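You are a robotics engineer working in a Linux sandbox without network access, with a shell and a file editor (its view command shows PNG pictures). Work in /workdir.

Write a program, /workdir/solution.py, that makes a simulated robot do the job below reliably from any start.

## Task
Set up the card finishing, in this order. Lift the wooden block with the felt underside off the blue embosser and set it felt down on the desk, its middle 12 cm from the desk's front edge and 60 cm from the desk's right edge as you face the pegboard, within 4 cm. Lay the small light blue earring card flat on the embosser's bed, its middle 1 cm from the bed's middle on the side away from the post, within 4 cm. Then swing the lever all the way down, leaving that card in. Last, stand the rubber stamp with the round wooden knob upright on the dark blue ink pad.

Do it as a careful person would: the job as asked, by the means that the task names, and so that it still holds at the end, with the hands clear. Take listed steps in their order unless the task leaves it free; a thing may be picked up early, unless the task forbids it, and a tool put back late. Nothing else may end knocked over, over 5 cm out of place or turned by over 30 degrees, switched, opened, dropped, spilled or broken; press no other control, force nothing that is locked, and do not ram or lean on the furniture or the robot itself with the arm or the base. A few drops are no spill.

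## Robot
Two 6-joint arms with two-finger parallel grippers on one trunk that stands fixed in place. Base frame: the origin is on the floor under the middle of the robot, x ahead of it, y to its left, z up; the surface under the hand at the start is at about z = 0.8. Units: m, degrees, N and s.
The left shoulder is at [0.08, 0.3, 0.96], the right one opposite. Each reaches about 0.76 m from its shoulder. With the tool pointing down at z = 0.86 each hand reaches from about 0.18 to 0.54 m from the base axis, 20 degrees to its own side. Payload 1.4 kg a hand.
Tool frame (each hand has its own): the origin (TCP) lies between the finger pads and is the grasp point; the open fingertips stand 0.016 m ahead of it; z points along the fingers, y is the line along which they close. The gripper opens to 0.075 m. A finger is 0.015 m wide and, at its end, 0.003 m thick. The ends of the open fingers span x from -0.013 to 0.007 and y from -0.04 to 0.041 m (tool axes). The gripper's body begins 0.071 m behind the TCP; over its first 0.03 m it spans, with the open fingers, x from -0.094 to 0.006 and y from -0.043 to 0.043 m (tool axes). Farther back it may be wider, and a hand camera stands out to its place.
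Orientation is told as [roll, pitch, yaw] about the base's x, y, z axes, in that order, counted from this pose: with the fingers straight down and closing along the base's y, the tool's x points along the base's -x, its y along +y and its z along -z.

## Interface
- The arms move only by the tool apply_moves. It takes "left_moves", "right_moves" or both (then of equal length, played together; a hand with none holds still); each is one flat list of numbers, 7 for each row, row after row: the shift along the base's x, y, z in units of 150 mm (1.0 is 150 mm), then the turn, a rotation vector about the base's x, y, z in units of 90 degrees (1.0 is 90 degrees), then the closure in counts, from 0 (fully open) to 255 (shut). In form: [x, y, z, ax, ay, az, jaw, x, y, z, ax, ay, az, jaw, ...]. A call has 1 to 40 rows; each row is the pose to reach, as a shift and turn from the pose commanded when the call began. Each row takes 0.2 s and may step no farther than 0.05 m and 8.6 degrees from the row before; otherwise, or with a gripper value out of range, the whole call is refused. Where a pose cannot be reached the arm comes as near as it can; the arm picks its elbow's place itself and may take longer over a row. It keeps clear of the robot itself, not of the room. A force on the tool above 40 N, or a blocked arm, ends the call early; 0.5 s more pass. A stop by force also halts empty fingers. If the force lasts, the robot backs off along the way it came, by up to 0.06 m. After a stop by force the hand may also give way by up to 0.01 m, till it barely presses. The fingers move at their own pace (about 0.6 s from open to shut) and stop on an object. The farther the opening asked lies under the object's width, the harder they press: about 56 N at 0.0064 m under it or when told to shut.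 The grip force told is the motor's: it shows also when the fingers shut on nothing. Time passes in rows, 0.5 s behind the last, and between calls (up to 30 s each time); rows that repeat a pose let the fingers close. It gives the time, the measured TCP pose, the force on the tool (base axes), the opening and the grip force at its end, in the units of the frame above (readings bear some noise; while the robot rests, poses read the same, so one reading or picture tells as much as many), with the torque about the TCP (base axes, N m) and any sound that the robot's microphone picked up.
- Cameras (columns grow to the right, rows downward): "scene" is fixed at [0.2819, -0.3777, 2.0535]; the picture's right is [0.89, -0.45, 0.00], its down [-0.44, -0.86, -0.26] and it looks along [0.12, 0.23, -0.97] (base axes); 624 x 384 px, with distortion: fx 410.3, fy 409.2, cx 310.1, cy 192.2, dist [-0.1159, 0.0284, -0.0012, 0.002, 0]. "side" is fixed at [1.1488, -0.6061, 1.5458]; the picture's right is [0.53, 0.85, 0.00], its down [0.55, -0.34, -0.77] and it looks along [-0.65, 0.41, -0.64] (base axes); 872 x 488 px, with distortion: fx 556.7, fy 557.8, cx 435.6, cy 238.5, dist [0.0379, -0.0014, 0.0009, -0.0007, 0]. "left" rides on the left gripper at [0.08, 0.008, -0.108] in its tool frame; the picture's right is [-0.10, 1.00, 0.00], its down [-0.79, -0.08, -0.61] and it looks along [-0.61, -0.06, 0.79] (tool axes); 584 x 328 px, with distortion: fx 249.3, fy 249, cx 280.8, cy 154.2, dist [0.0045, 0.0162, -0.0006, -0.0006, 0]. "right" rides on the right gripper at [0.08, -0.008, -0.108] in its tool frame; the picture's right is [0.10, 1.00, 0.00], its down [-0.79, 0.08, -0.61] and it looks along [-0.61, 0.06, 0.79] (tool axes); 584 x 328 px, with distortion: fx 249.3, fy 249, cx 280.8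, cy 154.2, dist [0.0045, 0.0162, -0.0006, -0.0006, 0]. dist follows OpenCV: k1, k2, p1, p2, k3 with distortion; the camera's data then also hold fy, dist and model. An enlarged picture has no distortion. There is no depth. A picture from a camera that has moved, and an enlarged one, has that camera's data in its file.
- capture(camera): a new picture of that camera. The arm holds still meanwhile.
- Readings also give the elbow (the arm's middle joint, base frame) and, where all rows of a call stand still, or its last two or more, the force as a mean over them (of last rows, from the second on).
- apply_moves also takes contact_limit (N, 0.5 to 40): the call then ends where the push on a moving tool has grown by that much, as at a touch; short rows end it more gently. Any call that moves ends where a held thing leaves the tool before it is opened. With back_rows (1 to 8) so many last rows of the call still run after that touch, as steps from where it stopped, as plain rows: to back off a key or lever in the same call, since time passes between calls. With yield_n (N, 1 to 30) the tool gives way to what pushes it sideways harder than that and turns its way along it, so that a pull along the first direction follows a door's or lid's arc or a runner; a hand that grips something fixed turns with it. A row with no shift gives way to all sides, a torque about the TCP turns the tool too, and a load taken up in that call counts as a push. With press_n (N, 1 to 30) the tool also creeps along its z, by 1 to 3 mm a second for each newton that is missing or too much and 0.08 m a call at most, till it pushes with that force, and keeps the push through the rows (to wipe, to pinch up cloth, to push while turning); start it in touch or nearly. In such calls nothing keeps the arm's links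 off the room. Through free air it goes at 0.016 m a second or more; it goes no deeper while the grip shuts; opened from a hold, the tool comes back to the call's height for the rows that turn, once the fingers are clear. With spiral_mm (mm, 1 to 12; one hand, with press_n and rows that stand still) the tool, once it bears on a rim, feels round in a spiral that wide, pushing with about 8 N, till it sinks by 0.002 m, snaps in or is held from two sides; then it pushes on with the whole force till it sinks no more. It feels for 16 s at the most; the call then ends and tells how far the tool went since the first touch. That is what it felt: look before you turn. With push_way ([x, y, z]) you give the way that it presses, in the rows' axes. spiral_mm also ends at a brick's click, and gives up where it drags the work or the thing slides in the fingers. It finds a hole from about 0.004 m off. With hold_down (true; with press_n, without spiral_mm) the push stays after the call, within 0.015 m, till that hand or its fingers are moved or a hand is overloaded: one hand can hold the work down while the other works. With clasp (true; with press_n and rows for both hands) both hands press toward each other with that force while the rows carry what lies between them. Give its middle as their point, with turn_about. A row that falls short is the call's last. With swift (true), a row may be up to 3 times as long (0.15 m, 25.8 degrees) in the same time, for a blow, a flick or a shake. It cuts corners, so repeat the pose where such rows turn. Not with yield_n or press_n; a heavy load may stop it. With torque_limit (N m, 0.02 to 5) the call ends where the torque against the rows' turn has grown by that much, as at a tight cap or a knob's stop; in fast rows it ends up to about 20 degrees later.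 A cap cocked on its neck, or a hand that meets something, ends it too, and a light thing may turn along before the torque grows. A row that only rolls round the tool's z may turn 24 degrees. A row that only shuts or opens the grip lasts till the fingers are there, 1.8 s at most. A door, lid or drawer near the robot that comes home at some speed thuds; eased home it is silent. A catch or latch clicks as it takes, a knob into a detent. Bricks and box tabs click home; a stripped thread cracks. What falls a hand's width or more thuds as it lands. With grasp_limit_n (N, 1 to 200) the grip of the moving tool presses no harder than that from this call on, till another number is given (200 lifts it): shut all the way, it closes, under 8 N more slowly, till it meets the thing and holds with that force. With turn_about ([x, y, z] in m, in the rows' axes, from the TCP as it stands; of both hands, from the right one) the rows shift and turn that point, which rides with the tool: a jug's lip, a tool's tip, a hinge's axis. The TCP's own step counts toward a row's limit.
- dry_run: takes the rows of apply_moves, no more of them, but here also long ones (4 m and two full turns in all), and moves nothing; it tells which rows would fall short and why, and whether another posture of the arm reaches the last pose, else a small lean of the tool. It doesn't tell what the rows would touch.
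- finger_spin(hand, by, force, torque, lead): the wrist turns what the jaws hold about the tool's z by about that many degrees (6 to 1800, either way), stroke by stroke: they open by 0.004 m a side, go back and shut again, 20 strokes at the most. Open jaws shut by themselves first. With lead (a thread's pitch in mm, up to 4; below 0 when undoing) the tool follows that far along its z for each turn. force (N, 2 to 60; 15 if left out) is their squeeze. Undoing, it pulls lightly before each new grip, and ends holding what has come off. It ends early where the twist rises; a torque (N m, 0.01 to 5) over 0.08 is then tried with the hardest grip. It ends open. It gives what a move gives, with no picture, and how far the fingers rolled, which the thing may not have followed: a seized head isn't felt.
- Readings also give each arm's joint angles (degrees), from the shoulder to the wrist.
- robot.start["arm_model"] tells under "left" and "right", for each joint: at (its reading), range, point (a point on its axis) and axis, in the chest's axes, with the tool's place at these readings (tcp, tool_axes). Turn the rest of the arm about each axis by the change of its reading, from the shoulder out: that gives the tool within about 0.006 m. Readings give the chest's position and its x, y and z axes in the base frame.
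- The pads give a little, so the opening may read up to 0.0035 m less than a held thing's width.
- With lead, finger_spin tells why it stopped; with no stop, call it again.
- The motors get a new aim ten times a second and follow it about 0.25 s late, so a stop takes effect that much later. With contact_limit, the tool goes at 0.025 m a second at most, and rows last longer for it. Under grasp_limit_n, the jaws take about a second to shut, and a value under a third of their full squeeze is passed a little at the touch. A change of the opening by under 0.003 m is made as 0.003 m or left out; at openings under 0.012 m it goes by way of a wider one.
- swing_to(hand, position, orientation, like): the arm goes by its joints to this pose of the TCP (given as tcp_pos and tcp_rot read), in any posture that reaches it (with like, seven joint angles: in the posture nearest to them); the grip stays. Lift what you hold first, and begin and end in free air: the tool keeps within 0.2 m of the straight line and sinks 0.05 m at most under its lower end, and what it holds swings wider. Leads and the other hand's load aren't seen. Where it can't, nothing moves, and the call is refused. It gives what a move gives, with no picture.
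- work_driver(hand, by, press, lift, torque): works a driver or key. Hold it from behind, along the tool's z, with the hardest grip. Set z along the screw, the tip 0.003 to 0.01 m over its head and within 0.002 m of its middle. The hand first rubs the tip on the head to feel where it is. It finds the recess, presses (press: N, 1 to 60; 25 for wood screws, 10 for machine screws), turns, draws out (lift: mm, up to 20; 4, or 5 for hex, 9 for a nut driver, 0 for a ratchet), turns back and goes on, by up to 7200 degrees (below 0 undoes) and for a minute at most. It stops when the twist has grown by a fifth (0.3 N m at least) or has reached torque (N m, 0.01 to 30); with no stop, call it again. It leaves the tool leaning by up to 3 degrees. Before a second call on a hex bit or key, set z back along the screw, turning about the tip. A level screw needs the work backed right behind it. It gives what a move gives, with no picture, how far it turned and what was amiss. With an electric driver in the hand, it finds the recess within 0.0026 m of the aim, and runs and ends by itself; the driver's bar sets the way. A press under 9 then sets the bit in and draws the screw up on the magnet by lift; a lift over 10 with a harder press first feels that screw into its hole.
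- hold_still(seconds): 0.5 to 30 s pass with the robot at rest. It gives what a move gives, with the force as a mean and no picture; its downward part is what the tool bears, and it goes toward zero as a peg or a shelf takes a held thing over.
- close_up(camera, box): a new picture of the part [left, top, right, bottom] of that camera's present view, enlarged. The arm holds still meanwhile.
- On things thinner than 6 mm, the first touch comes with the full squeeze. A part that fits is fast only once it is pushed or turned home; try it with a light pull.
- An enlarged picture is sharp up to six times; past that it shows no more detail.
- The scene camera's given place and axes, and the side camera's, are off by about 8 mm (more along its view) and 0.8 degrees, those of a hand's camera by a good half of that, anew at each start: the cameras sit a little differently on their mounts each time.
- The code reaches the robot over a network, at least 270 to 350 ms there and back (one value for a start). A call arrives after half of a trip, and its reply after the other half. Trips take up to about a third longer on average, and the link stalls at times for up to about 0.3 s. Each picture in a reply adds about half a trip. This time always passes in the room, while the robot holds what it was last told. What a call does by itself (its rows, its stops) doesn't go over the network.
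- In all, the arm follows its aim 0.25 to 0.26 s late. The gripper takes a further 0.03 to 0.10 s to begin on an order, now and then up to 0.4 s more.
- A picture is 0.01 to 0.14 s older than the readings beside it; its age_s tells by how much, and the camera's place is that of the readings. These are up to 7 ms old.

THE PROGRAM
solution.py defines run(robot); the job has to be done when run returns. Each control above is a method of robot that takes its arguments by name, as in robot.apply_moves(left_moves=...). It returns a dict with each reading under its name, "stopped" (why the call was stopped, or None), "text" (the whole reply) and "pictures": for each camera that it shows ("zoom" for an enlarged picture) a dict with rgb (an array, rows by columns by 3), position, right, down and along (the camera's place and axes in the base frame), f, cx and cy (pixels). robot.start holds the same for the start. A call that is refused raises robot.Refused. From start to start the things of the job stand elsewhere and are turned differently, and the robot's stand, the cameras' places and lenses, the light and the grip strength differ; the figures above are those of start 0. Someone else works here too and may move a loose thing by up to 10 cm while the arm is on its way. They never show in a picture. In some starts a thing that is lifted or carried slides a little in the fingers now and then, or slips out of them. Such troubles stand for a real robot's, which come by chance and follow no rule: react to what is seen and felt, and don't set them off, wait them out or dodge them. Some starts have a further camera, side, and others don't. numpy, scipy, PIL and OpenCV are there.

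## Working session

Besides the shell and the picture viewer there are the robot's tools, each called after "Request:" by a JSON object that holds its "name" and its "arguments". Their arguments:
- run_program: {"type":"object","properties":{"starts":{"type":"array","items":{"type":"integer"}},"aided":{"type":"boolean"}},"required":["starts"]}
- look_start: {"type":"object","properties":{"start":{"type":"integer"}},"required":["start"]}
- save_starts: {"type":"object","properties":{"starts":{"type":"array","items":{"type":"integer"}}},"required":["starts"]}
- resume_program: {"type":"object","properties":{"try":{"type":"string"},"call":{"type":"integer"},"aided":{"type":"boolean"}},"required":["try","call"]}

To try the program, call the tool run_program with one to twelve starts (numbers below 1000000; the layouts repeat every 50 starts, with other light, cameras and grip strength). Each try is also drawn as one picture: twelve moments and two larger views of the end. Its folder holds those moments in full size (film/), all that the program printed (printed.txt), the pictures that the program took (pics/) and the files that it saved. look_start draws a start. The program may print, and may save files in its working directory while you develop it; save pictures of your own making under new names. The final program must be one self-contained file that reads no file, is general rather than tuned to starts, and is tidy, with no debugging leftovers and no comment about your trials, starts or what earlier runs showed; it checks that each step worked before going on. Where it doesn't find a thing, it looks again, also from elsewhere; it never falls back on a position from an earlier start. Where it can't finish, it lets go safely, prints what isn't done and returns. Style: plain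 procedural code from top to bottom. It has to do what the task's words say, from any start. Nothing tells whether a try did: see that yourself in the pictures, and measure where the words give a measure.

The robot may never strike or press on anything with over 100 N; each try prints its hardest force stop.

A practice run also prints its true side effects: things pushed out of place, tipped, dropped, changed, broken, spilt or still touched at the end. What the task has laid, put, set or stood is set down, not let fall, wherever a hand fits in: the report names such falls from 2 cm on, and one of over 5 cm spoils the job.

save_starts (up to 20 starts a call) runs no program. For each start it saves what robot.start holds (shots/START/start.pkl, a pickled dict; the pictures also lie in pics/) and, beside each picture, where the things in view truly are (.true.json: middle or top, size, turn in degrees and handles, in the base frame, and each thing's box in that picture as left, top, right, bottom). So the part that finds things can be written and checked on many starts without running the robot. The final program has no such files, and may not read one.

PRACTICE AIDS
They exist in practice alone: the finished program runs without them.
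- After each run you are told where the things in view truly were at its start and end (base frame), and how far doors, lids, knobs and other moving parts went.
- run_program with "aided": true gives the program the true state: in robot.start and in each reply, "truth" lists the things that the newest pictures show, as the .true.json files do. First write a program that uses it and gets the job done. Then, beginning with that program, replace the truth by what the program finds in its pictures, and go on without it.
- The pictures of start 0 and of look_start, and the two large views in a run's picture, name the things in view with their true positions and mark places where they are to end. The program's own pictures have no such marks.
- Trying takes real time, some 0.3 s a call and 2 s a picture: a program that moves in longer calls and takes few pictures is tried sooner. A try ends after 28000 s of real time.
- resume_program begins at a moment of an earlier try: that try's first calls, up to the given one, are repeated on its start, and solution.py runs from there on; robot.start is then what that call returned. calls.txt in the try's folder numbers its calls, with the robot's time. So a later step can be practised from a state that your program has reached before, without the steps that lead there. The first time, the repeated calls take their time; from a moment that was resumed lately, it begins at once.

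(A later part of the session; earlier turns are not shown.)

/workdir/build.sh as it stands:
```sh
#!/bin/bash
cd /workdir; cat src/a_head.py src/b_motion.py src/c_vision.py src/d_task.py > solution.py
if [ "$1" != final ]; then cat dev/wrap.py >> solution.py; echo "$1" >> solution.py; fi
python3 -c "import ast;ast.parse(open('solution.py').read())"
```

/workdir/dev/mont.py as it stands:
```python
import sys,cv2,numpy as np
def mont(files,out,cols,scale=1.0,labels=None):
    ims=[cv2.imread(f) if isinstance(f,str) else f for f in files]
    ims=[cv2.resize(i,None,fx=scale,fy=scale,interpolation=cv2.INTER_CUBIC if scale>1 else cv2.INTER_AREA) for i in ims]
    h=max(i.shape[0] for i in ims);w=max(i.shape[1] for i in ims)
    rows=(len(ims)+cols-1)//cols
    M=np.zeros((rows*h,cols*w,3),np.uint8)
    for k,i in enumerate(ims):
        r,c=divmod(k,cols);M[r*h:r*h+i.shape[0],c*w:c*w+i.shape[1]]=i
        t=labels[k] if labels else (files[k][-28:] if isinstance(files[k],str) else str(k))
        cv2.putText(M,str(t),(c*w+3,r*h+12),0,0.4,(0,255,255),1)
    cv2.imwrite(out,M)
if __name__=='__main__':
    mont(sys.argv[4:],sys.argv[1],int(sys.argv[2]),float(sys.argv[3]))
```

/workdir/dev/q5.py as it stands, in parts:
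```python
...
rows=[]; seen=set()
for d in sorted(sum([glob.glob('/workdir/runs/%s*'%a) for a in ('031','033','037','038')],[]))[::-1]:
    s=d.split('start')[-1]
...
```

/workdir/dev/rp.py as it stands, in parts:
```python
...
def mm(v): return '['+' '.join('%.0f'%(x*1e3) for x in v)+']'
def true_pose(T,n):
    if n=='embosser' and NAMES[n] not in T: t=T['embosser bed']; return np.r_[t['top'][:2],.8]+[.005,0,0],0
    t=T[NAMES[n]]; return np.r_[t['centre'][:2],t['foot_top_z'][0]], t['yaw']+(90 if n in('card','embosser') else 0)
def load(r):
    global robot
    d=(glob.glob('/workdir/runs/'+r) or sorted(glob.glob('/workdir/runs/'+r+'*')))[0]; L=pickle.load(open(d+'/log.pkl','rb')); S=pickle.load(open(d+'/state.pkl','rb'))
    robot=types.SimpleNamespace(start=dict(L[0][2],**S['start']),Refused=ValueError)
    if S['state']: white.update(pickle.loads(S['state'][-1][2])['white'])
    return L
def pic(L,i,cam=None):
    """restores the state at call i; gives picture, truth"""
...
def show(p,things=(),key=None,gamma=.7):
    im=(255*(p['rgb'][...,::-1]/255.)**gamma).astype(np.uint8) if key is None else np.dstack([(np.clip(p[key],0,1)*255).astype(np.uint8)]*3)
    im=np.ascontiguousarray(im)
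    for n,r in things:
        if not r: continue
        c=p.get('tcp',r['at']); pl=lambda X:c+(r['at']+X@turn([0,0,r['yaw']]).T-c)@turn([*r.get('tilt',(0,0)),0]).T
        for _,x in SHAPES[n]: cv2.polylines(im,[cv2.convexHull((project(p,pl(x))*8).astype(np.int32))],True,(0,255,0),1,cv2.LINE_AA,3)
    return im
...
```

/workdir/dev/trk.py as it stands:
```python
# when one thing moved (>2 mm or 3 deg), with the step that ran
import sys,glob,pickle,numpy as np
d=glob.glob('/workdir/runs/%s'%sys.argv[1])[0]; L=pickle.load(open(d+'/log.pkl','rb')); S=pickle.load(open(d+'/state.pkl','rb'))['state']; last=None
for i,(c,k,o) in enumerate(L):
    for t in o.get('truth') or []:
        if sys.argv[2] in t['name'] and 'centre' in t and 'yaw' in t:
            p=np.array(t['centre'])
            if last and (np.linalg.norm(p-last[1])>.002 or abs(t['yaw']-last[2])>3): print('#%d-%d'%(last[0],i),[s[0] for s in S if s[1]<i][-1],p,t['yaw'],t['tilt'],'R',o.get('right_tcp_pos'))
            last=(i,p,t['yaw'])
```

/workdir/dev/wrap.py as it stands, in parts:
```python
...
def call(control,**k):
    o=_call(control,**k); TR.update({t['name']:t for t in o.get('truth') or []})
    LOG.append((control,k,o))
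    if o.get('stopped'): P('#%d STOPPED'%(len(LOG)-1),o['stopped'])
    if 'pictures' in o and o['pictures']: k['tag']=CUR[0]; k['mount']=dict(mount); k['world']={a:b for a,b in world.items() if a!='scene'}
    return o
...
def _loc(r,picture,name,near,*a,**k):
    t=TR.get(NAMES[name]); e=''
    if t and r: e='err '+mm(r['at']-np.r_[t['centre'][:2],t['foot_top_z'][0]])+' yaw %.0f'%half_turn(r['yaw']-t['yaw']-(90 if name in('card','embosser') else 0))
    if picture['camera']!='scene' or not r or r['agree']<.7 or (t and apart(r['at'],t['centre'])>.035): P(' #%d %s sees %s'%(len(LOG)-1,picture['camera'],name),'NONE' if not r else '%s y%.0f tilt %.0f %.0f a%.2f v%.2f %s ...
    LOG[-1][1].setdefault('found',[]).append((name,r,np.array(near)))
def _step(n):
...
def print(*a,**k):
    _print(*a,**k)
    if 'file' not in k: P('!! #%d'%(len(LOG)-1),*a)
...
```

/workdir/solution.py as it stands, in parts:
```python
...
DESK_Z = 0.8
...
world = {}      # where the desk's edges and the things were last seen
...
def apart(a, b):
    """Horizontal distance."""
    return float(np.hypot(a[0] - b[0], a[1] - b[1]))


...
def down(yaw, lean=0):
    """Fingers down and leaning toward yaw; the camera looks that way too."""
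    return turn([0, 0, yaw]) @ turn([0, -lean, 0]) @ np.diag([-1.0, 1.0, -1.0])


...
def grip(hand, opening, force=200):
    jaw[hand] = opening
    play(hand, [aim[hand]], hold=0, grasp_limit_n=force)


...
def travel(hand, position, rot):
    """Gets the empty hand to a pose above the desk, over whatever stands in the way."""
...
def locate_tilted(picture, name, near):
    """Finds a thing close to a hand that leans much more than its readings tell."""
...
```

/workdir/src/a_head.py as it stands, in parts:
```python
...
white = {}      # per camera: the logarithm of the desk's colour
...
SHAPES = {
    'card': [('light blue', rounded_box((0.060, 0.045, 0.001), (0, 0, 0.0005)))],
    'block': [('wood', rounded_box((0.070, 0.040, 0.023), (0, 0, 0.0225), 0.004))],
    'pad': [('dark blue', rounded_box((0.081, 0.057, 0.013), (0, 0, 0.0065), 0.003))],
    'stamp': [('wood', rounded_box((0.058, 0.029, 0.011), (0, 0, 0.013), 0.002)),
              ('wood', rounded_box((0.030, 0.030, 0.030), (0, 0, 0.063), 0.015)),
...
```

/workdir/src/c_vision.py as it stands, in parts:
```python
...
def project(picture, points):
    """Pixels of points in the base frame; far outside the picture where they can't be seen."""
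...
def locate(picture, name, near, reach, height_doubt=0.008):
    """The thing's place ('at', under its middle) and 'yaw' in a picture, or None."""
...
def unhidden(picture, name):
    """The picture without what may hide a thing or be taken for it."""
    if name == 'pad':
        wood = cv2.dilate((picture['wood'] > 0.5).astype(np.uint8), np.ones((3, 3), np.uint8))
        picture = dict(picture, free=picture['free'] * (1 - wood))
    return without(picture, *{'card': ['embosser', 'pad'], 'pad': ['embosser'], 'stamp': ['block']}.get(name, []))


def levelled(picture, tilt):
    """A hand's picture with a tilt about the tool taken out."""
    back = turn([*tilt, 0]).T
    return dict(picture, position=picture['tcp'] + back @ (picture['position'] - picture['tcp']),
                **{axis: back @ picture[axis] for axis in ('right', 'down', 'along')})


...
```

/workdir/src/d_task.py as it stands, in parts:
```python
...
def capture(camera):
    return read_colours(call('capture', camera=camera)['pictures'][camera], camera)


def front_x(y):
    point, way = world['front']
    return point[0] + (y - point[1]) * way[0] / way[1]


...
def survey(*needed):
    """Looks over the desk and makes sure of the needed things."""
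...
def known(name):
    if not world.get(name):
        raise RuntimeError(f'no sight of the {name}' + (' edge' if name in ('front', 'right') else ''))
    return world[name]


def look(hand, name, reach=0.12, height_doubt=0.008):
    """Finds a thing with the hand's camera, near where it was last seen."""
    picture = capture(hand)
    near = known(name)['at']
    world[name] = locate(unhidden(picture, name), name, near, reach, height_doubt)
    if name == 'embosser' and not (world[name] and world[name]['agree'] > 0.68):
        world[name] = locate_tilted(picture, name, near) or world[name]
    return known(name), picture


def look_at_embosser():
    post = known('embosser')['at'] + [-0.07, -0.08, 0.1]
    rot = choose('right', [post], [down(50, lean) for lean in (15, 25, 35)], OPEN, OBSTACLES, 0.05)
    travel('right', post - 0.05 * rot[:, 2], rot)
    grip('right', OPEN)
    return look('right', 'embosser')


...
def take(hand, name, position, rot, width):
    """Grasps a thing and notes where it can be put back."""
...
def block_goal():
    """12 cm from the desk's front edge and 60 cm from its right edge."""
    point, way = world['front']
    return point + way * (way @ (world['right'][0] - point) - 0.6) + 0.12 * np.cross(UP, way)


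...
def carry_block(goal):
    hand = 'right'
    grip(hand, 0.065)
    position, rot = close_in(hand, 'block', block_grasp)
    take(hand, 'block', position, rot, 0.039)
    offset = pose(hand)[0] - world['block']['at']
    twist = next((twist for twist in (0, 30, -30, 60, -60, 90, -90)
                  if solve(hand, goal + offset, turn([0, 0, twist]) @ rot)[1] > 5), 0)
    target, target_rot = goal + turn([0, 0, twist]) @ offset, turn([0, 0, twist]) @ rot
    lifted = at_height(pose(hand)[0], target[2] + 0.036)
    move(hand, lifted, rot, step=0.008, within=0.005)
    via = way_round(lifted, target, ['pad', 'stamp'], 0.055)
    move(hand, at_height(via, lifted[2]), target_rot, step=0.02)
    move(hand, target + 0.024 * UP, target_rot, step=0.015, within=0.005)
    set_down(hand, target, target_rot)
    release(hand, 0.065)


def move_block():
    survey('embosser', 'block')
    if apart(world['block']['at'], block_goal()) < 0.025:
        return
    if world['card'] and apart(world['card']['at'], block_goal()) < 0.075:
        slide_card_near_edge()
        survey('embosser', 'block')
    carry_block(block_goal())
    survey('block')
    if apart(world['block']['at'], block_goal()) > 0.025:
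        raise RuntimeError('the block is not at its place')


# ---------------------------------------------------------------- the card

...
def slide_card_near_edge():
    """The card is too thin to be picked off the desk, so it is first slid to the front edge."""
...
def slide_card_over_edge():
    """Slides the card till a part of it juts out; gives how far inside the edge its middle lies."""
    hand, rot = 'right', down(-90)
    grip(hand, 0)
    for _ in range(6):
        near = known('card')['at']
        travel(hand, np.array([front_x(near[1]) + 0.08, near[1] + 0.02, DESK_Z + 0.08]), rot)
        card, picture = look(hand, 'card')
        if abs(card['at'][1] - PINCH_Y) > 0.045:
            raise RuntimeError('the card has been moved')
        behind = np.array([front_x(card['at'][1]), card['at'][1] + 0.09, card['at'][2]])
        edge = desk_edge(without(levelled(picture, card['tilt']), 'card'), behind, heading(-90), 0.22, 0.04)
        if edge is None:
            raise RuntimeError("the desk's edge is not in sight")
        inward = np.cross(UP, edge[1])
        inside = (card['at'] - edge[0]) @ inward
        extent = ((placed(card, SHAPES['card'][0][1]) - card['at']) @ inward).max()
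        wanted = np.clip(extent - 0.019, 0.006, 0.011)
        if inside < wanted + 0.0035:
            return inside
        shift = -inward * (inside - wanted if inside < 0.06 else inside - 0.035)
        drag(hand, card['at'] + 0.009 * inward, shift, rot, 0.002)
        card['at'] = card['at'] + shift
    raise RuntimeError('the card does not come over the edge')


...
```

```bash
cd /workdir; cat > dev/one.py <<'E'
# one logged picture with the fits made now
exec(open('/workdir/dev/rp.py').read())
L=load(sys.argv[1]); i=int(sys.argv[2]); p,T=pic(L,i); name,r,near=L[i][1]['found'][int(sys.argv[3]) if len(sys.argv)>3 else 0]
print(name,'near',mm(near),'true',mm(true_pose(T,name)[0]),true_pose(T,name)[1],'mount',mount)
_fit=fit; C=[]
def fit(*a,**k):
    r=_fit(*a,**k); C.append(r); print('  from',mm(a[2]),a[3],'->',r and (mm(r['at']),round(r['yaw']),r['tilt'].round(),round(r['agree'],2),round(r['visible'],2))); return r
_s=search
def search(*a):
    r=_s(*a); print('  search %.2f'%r[0],mm(r[1]),r[2]); return r
q=unhidden(p,name); locate(q,name,near,.12); q['x']=q[SHAPES[name][0][0]]*.7+.3*q['free']
cv2.imwrite('dev/m1.png',np.hstack([show(p,[(name,r) for r in C]),show(q,key='x')]))
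E
python3 dev/one.py 038_start10 84; python3 dev/trk.py 038_start10 earring | head -12
```

```text
card near [276 -589 800] true [282 -582 800] 181.0 mount {'right': array([-0.005, -0.002,  0.004]), 'left': array([ 0.001, -0.   ,  0.002])}
  search 0.33 [282 -577 800] 0.0
  search 0.32 [300 -591 800] 105.0
  from [282 -577 800] 0.0 -> ('[280 -604 786]', 4, array([ 8., -1.]), np.float64(0.5), np.float64(0.94))
  from [282 -577 800] 90.0 -> ('[287 -571 798]', 94, array([ 0., -1.]), np.float64(0.33), np.float64(0.95))
  from [300 -591 800] 105.0 -> ('[292 -599 792]', 103, array([ 1., -1.]), np.float64(0.37), np.float64(0.77))
  from [276 -589 800] 1.818739253302266 -> ('[276 -579 793]', -34, array([ 2., -2.]), np.float64(0.17), np.float64(1.0))
#26-27 slide_card_near_edge [ 0.271 -0.476  0.8  ] 95.0 0 R [0.2725, -0.4938, 0.8171]
#27-28 slide_card_near_edge [ 0.272 -0.482  0.8  ] 95.0 0 R [0.2739, -0.4996, 0.8172]
#39-40 slide_card_near_edge [ 0.281 -0.571  0.8  ] 91.0 0 R [0.2787, -0.578, 0.8181]
#40-41 slide_card_near_edge [ 0.282 -0.582  0.8  ] 91.0 0 R [0.2804, -0.5905, 0.8183]
#105-106 slide_card_over_edge [ 0.271 -0.585  0.8  ] 91.0 0 R [0.2758, -0.5862, 0.8176]
#106-107 slide_card_over_edge [ 0.259 -0.587  0.8  ] 91.0 0 R [0.2636, -0.5875, 0.8175]
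#107-108 slide_card_over_edge [ 0.255 -0.587  0.8  ] 90.0 0 R [0.2589, -0.5873, 0.8174]
#109-110 slide_card_over_edge [ 0.253 -0.586  0.8  ] 90.0 0 R [0.2565, -0.5859, 0.8174]
#110-111 slide_card_over_edge [ 0.251 -0.586  0.8  ] 90.0 0 R [0.2582, -0.586, 0.8181]
#126-127 pinch_card [ 0.253 -0.587  0.807] 90.0 11 R [0.2306, -0.5815, 0.8125]
#127-128 pinch_card [ 0.258 -0.589  0.818] 90.0 13 R [0.2367, -0.5829, 0.8241]
#128-129 pinch_card [ 0.31  -0.586  0.83 ] 89.0 25 R [0.2898, -0.5798, 0.8398]
```

View /workdir/dev/m1.png

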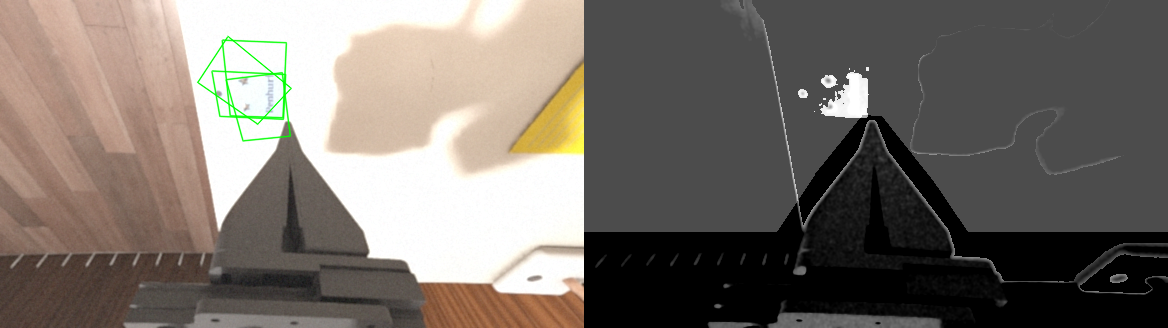

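```bash
cd /workdir; cat > dev/q1.py <<'E'
exec(open('/workdir/dev/rp.py').read())
L=load('038_start10'); ims=[]
print(np.exp(white['right'])-8)
for i,(n,k,o) in enumerate(L):
    if k.get('camera')=='right' and k.get('found') and k['found'][0][0]=='card':
        p,T=pic(L,i); r=k['found'][0][1]; rgb=p['rgb']
        c=r['at'] if r else true_pose(T,'card')[0]; u=project(p,c).astype(int)
        print(i,k['tag'],r and round(r['agree'],2),'card',np.median(rgb[u[1]-12:u[1]+12,u[0]-12:u[0]+12].reshape(-1,3),0),'desk',np.median(rgb[max(u[1]-45,0):u[1]-35,u[0]+40:u[0]+50].reshape(-1,3),0))
p,T=pic(L,84); rgb=p['rgb']
b=cv2.GaussianBlur(rgb.astype(np.float32),(0,0),.9)
print(b[98,205:295:5].round().astype(int).T); print(b[65:130:4,240].round().astype(int).T)
cv2.imwrite('dev/m1.png',cv2.resize(np.hstack([np.clip((b[30:170,150:350,j]-215)*6.3,0,255) for j in range(3)]).astype(np.uint8),None,fx=2,fy=2))
E
python3 dev/q1.py
```

```text
[279.257 256.376 229.411]
24 slide_card_near_edge 1.0 card [171. 144. 123.] desk [96. 79. 66.]
34 slide_card_near_edge 0.98 card [227. 254. 255.] desk [255.  254.5 255. ]
37 slide_card_near_edge 1.0 card [255. 255. 255.] desk [255. 255. 255.]
46 slide_card_near_edge 0.94 card [233. 255. 255.] desk [255. 255. 255.]
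76 slide_card_near_edge 0.97 card [233. 255. 255.] desk [254. 255. 255.]
84 slide_card_over_edge None card [249. 255. 255.] desk [254. 254. 254.]
95 slide_card_near_edge 0.97 card [224. 253. 255.] desk [255. 255. 255.]
103 slide_card_over_edge 1.0 card [252. 255. 255.] desk [255. 255. 255.]
116 slide_card_over_edge 1.0 card [233. 254. 255.] desk [254. 254. 254.]
120 pinch_card 0.95 card [113. 124. 137.] desk [254.5 255.  254. ]
122 pinch_card 0.94 card [120. 131. 145.] desk [255. 255. 255.]
[[254 255 253 248 251 251 250 247 249 249 248 245 243 193 241 245 254 255]
 [254 255 255 253 254 253 252 252 255 254 255 254 254 202 254 255 255 254]
 [254 255 255 253 253 254 253 252 254 254 255 254 255 223 254 255 255 253]]
[[254 253 254 245 188 247 251 251 249 249 247 246 246 254 253 254 254]
 [255 254 255 248 190 252 254 255 253 254 254 254 255 255 254 254 255]
 [255 254 255 248 194 253 255 254 253 254 255 254 255 255 254 254 254]]
```

View /workdir/dev/m1.png

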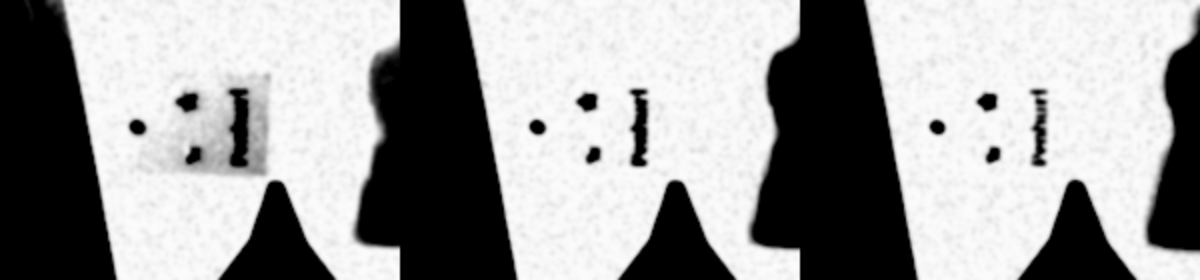

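```bash
cd /workdir; cat > dev/q1.py <<'E'
exec(open('/workdir/dev/rp.py').read())
L=load('038_start10'); ims=[]
for i in (37,84,103,116,120,24):
    p,T=pic(L,i); im=show(p,[('card',L[i][1]['found'][0][1])],gamma=1); cv2.putText(im,'%d %s mean %.0f'%(i,mm(p['tcp']),p['rgb'].mean()),(5,320),0,.6,(0,255,255),2); ims.append(cv2.resize(im,None,fx=.7,fy=.7,interpolation=cv2.INTER_AREA))
cv2.imwrite('dev/m1.png',np.vstack([np.hstack(ims[:3]),np.hstack(ims[3:])]))
# the card's red level in all runs at the over-edge view
for d in sorted(sum([glob.glob('/workdir/runs/%s*'%a) for a in ('033','037','038')],[])):
    L=load(d.split('/')[-1]); out=[]
    for i,(n,k,o) in enumerate(L):
        if k.get('camera')=='right' and k.get('found') and k['found'][0][0]=='card' and k['found'][0][1] and k['tag']=='slide_card_over_edge':
            p,T=pic(L,i); r=k['found'][0][1]; lp=levelled(p,r['tilt']); u=project(lp,r['at']).astype(int)
            out.append(np.median(p['rgb'][max(u[1]-12,0):u[1]+12,u[0]-12:u[0]+12].reshape(-1,3),0).astype(int).tolist())
    print(d.split('/')[-1][4:],out[:2],end='; ')
E
python3 dev/q1.py
```

```text
start1 [[206, 194, 179], [179, 195, 209]]; start11 [[228, 211, 191], [175, 187, 194]]; start16 [[254, 252, 233], [207, 209, 213]]; start3 [[199, 228, 254], [190, 218, 244]]; start4 [[211, 199, 182], [164, 177, 185]]; start6 [[240, 230, 218], [187, 202, 218]]; start7 [[255, 245, 233], [208, 218, 227]]; start9 [[243, 234, 224], [160, 177, 195]]; start0 [[242, 225, 203], [155, 165, 171]]; start1 [[213, 200, 185], [165, 180, 193]]; start25 [[188, 195, 203], [254, 232, 212]]; start26 [[255, 255, 254], [201, 209, 214]]; start29 [[255, 240, 225], [190, 202, 216]]; start32 [[253, 247, 247], [189, 208, 229]]; start35 [[222, 208, 195], [167, 177, 189]]; start8 [[255, 242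, 231], [206, 212, 221]]; start10 [[253, 255, 255], [235, 254, 255]]; start13 [[254, 252, 249], [185, 203, 222]]; start14 [[208, 202, 194], [165, 176, 186]]; start15 [[253, 246, 229], [253, 253, 249]]; start17 [[222, 208, 193], [165, 177, 188]]; start18 [[191, 204, 216], [194, 210, 224]]; start19 [[242, 236, 227], [198, 214, 225]]; start22 [[238, 230, 227], [210, 222, 235]]; start23 [[234, 225, 211], [173, 190, 201]]; start24 [[239, 218, 199], [203, 208, 218]]; 
```

View /workdir/dev/m1.png

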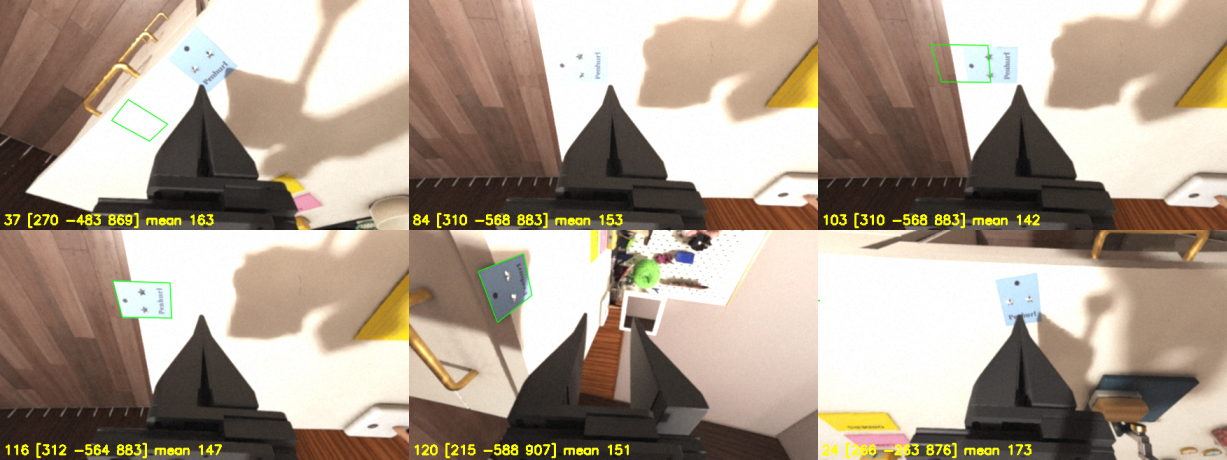

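```bash
cd /workdir; cat > dev/q1.py <<'E'
exec(open('/workdir/dev/rp.py').read())
rows=[]
for d in sorted(sum([glob.glob('/workdir/runs/%s*'%a) for a in ('033','037','038')],[])):
    L=load(d.split('/')[-1]); out=[]; sc=[]; cs=[]
    for i,(n,k,o) in enumerate(L):
        if k.get('camera')=='scene':
            p,T=pic(L,i); sc.append(p['rgb'][:60].mean())
            if len(sc)==1:
                t=true_pose(T,'card')[0]; r=locate(unhidden(p,'card'),'card',t,.05); u=project(p,r['at']).astype(int) if r else None
                cs=np.median(p['rgb'][u[1]-4:u[1]+4,u[0]-4:u[0]+4].reshape(-1,3),0).astype(int).tolist() if r else None
        if k.get('camera')=='right' and k.get('found') and k['found'][0][0]=='card' and 'slide' in k['tag']:
            p,T=pic(L,i); r=locate(unhidden(p,'card'),'card',true_pose(T,'card')[0],.05)
            if r: lp=levelled(p,r['tilt']); u=project(lp,r['at']).astype(int); out.append(int(np.median(p['rgb'][max(u[1]-12,0):u[1]+12,u[0]-12:u[0]+12,0])))
    print(d.split('/')[-1][9:].ljust(3),'flicker %.1f%%'%(100*np.std(sc)/np.mean(sc)),'scene card',cs,'hand card R',min(out),max(out),end=' |\n' if len(rows)%2 else ' | '); rows.append(1)
E
python3 dev/q1.py
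```

```text
1   flicker 0.4% scene card [85, 86, 90] hand card R 128 177 | 11  flicker 0.0% scene card [167, 187, 200] hand card R 130 175 |
16  flicker 0.3% scene card [206, 214, 224] hand card R 191 217 | 3   flicker 0.0% scene card [147, 171, 197] hand card R 173 198 |
4   flicker 0.0% scene card [89, 88, 89] hand card R 135 164 | 6   flicker 0.1% scene card [159, 171, 177] hand card R 128 185 |
7   flicker 0.3% scene card [178, 191, 201] hand card R 101 206 | 9   flicker 0.1% scene card [156, 168, 182] hand card R 71 171 |
0   flicker 0.0% scene card [147, 161, 172] hand card R 144 183 | 1   flicker 0.2% scene card [86, 87, 91] hand card R 61 165 |
25  flicker 0.0% scene card [150, 160, 167] hand card R 170 198 | 26  flicker 0.0% scene card [162, 167, 171] hand card R 184 224 |
29  flicker 0.0% scene card [156, 171, 189] hand card R 140 190 | 32  flicker 0.0% scene card [177, 199, 212] hand card R 77 193 |
35  flicker 0.0% scene card [152, 167, 183] hand card R 127 167 | 8   flicker 0.0% scene card [176, 189, 203] hand card R 170 206 |
10  flicker 0.1% scene card [151, 159, 168] hand card R 200 235 | 13  flicker 0.0% scene card [180, 185, 191] hand card R 122 208 |
14  flicker 0.1% scene card [142, 151, 157] hand card R 124 165 | 15  flicker 0.0% scene card [147, 160, 167] hand card R 183 211 |
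17  flicker 0.0% scene card [141, 156, 168] hand card R 65 171 | 18  flicker 0.0% scene card [166, 180, 195] hand card R 89 200 |
19  flicker 0.0% scene card [86, 85, 88] hand card R 184 212 | 22  flicker 0.0% scene card [107, 105, 107] hand card R 121 210 |
23  flicker 0.0% scene card [155, 164, 170] hand card R 137 173 | 24  flicker 0.1% scene card [123, 121, 126] hand card R 157 201 |
```

```bash
cd /workdir; cat > dev/q1.py <<'E'
exec(open('/workdir/dev/rp.py').read())
for r,cam in (('038_start10','right'),('037_start26','left'),('037_start29','left')):
    L=load(r); out=[]
    for i,(n,k,o) in enumerate(L):
        if k.get('camera')==cam:
            rgb=cv2.imdecode(o['pictures'][cam]['rgb'],1); out.append('#%d t%.0f m%.0f lin%.3f f%.0f'%(i,o['clock'],rgb.mean(),((rgb/255.)**2.2).mean(),rgb[290:320,250:330].mean()))
    print(r,' | '.join(out[:18]))
print({k:v for k,v in L[-2][2]['pictures']['scene'].items() if k!='rgb'}.keys() if 'pictures' in L[-2][2] and L[-2][2]['pictures'] else '')
E
python3 dev/q1.py
```

```text
Traceback (most recent call last):
  File "/workdir/dev/q1.py", line 6, in <module>
    rgb=cv2.imdecode(o['pictures'][cam]['rgb'],1); out.append('#%d t%.0f m%.0f lin%.3f f%.0f'%(i,o['clock'],rgb.mean(),((rgb/255.)**2.2).mean(),rgb[290:320,250:330].mean()))
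                                                                                                 ~^^^^^^^^^
KeyError: 'clock'
```

```bash
cd /workdir; sed -i "s/o\['clock'\]/[x['clock'] for _,_,x in L[:i] if 'clock' in x][-1]/" dev/q1.py; python3 dev/q1.py
```

```text
038_start10 #12 t29 m150 lin0.424 f49 | #15 t40 m147 lin0.421 f46 | #24 t60 m173 lin0.546 f46 | #34 t83 m165 lin0.515 f44 | #37 t88 m163 lin0.500 f42 | #46 t105 m161 lin0.498 f48 | #55 t127 m119 lin0.262 f56 | #57 t129 m134 lin0.331 f63 | #76 t178 m160 lin0.494 f48 | #84 t193 m153 lin0.446 f50 | #95 t212 m156 lin0.476 f46 | #103 t227 m142 lin0.397 f44 | #116 t249 m147 lin0.419 f45 | #120 t258 m151 lin0.435 f35 | #122 t260 m151 lin0.436 f36 | #133 t292 m173 lin0.557 f33 | #145 t322 m144 lin0.394 f46 | #152 t342 m147 lin0.424 f33
037_start26 #164 t391 m129 lin0.311 f49 | #166 t393 m116 lin0.249 f43 | #171 t406 m138 lin0.342 f56 | #185 t441 m138 lin0.350 f53 | #187 t443 m134 lin0.329 f50 | #188 t443 m135 lin0.335 f51 | #193 t454 m137 lin0.343 f51 | #200 t471 m132 lin0.320 f49
037_start29 #192 t463 m106 lin0.208 f38 | #194 t466 m111 lin0.239 f38 | #200 t483 m115 lin0.232 f44 | #202 t486 m130 lin0.286 f49 | #208 t500 m134 lin0.313 f54 | #223 t542 m101 lin0.185 f44 | #225 t544 m120 lin0.270 f54 | #226 t544 m112 lin0.233 f50
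dict_keys(['position', 'right', 'down', 'along', 'f', 'cx', 'cy', 'fy', 'dist', 'model', 'age_s'])
```

```bash
cd /workdir; python3 - <<'E'
p='src/d_task.py'; s=open(p).read()
old=s[s.index("def look(hand"):s.index("def look_at_embosser")]
new='''def look(hand, name, reach=0.12, height_doubt=0.008):
    """Finds a thing with the hand's camera, near where it was last seen."""
    near = known(name)['at']
    for _ in range(3):      # the exposure varies from picture to picture
        picture = capture(hand)
        world[name] = locate(unhidden(picture, name), name, near, reach, height_doubt)
        if name == 'embosser' and not (world[name] and world[name]['agree'] > 0.68):
            world[name] = locate_tilted(picture, name, near) or world[name]
        if world[name]:
            break
    return known(name), picture


'''
s=s.replace(old,new)
old=s[s.index("def move_block"):s.index("# ---------------------------------------------------------------- the card")]
new='''def block_in_place():
    """Whether the block stands at its place and has not been shifted since it was first seen there."""
    at = world['block']['at']
    return apart(at, block_goal()) < 0.025 and apart(at, world.setdefault('block stood', at)) < 0.01


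def move_block():
    survey('embosser', 'block')
    if block_in_place():
        return
    if world['card'] and apart(world['card']['at'], block_goal()) < 0.075:
        slide_card_near_edge()
        survey('embosser', 'block')
    carry_block(block_goal())
    survey('block')
    if not block_in_place():
        raise RuntimeError('the block is not at its place')


'''
s=s.replace(old,new)
s=s.replace("""    take(hand, 'block', position, rot, 0.039)
""","""    take(hand, 'block', position, rot, 0.039)
    world.pop('block stood', None)
""")
s=s.replace("""    hand, rot = 'right', down(-90)
    grip(hand, 0)
    for _ in range(6):
        near = known('card')['at']
        travel(hand, np.array([front_x(near[1]) + 0.08, near[1] + 0.02, DESK_Z + 0.08]), rot)
""","""    lean = world['view lean'] = 20 - world.get('view lean', 20)      # each new attempt views it past another glare
    hand, rot = 'right', down(-90, lean)
    grip(hand, 0)
    for _ in range(6):
        near = known('card')['at']
        travel(hand, np.array([front_x(near[1]) + 0.08, near[1] + 0.02, DESK_Z]) - 0.08 * rot[:, 2], rot)
""")
open(p,'w').write(s)
p='dev/wrap.py'; s=open(p).read()
s=s.replace("append((name,r,np.array(near)))","append((name,r and dict(r),np.array(near)))")
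s=s.replace("k['world']={a:b for a,b in world.items() if a!='scene'}","k['world']={a:(dict(b) if isinstance(b,dict) else b) for a,b in world.items() if a!='scene'}")
open(p,'w').write(s)
E
./build.sh "_su=set_up
def set_up(g):
    _su(g)
    if g.start['chest position'][2]*1e4%2<1: world['view lean']=0"; tail -4 solution.py
```

```text
_su=set_up
def set_up(g):
    _su(g)
    if g.start['chest position'][2]*1e4%2<1: world['view lean']=0
```

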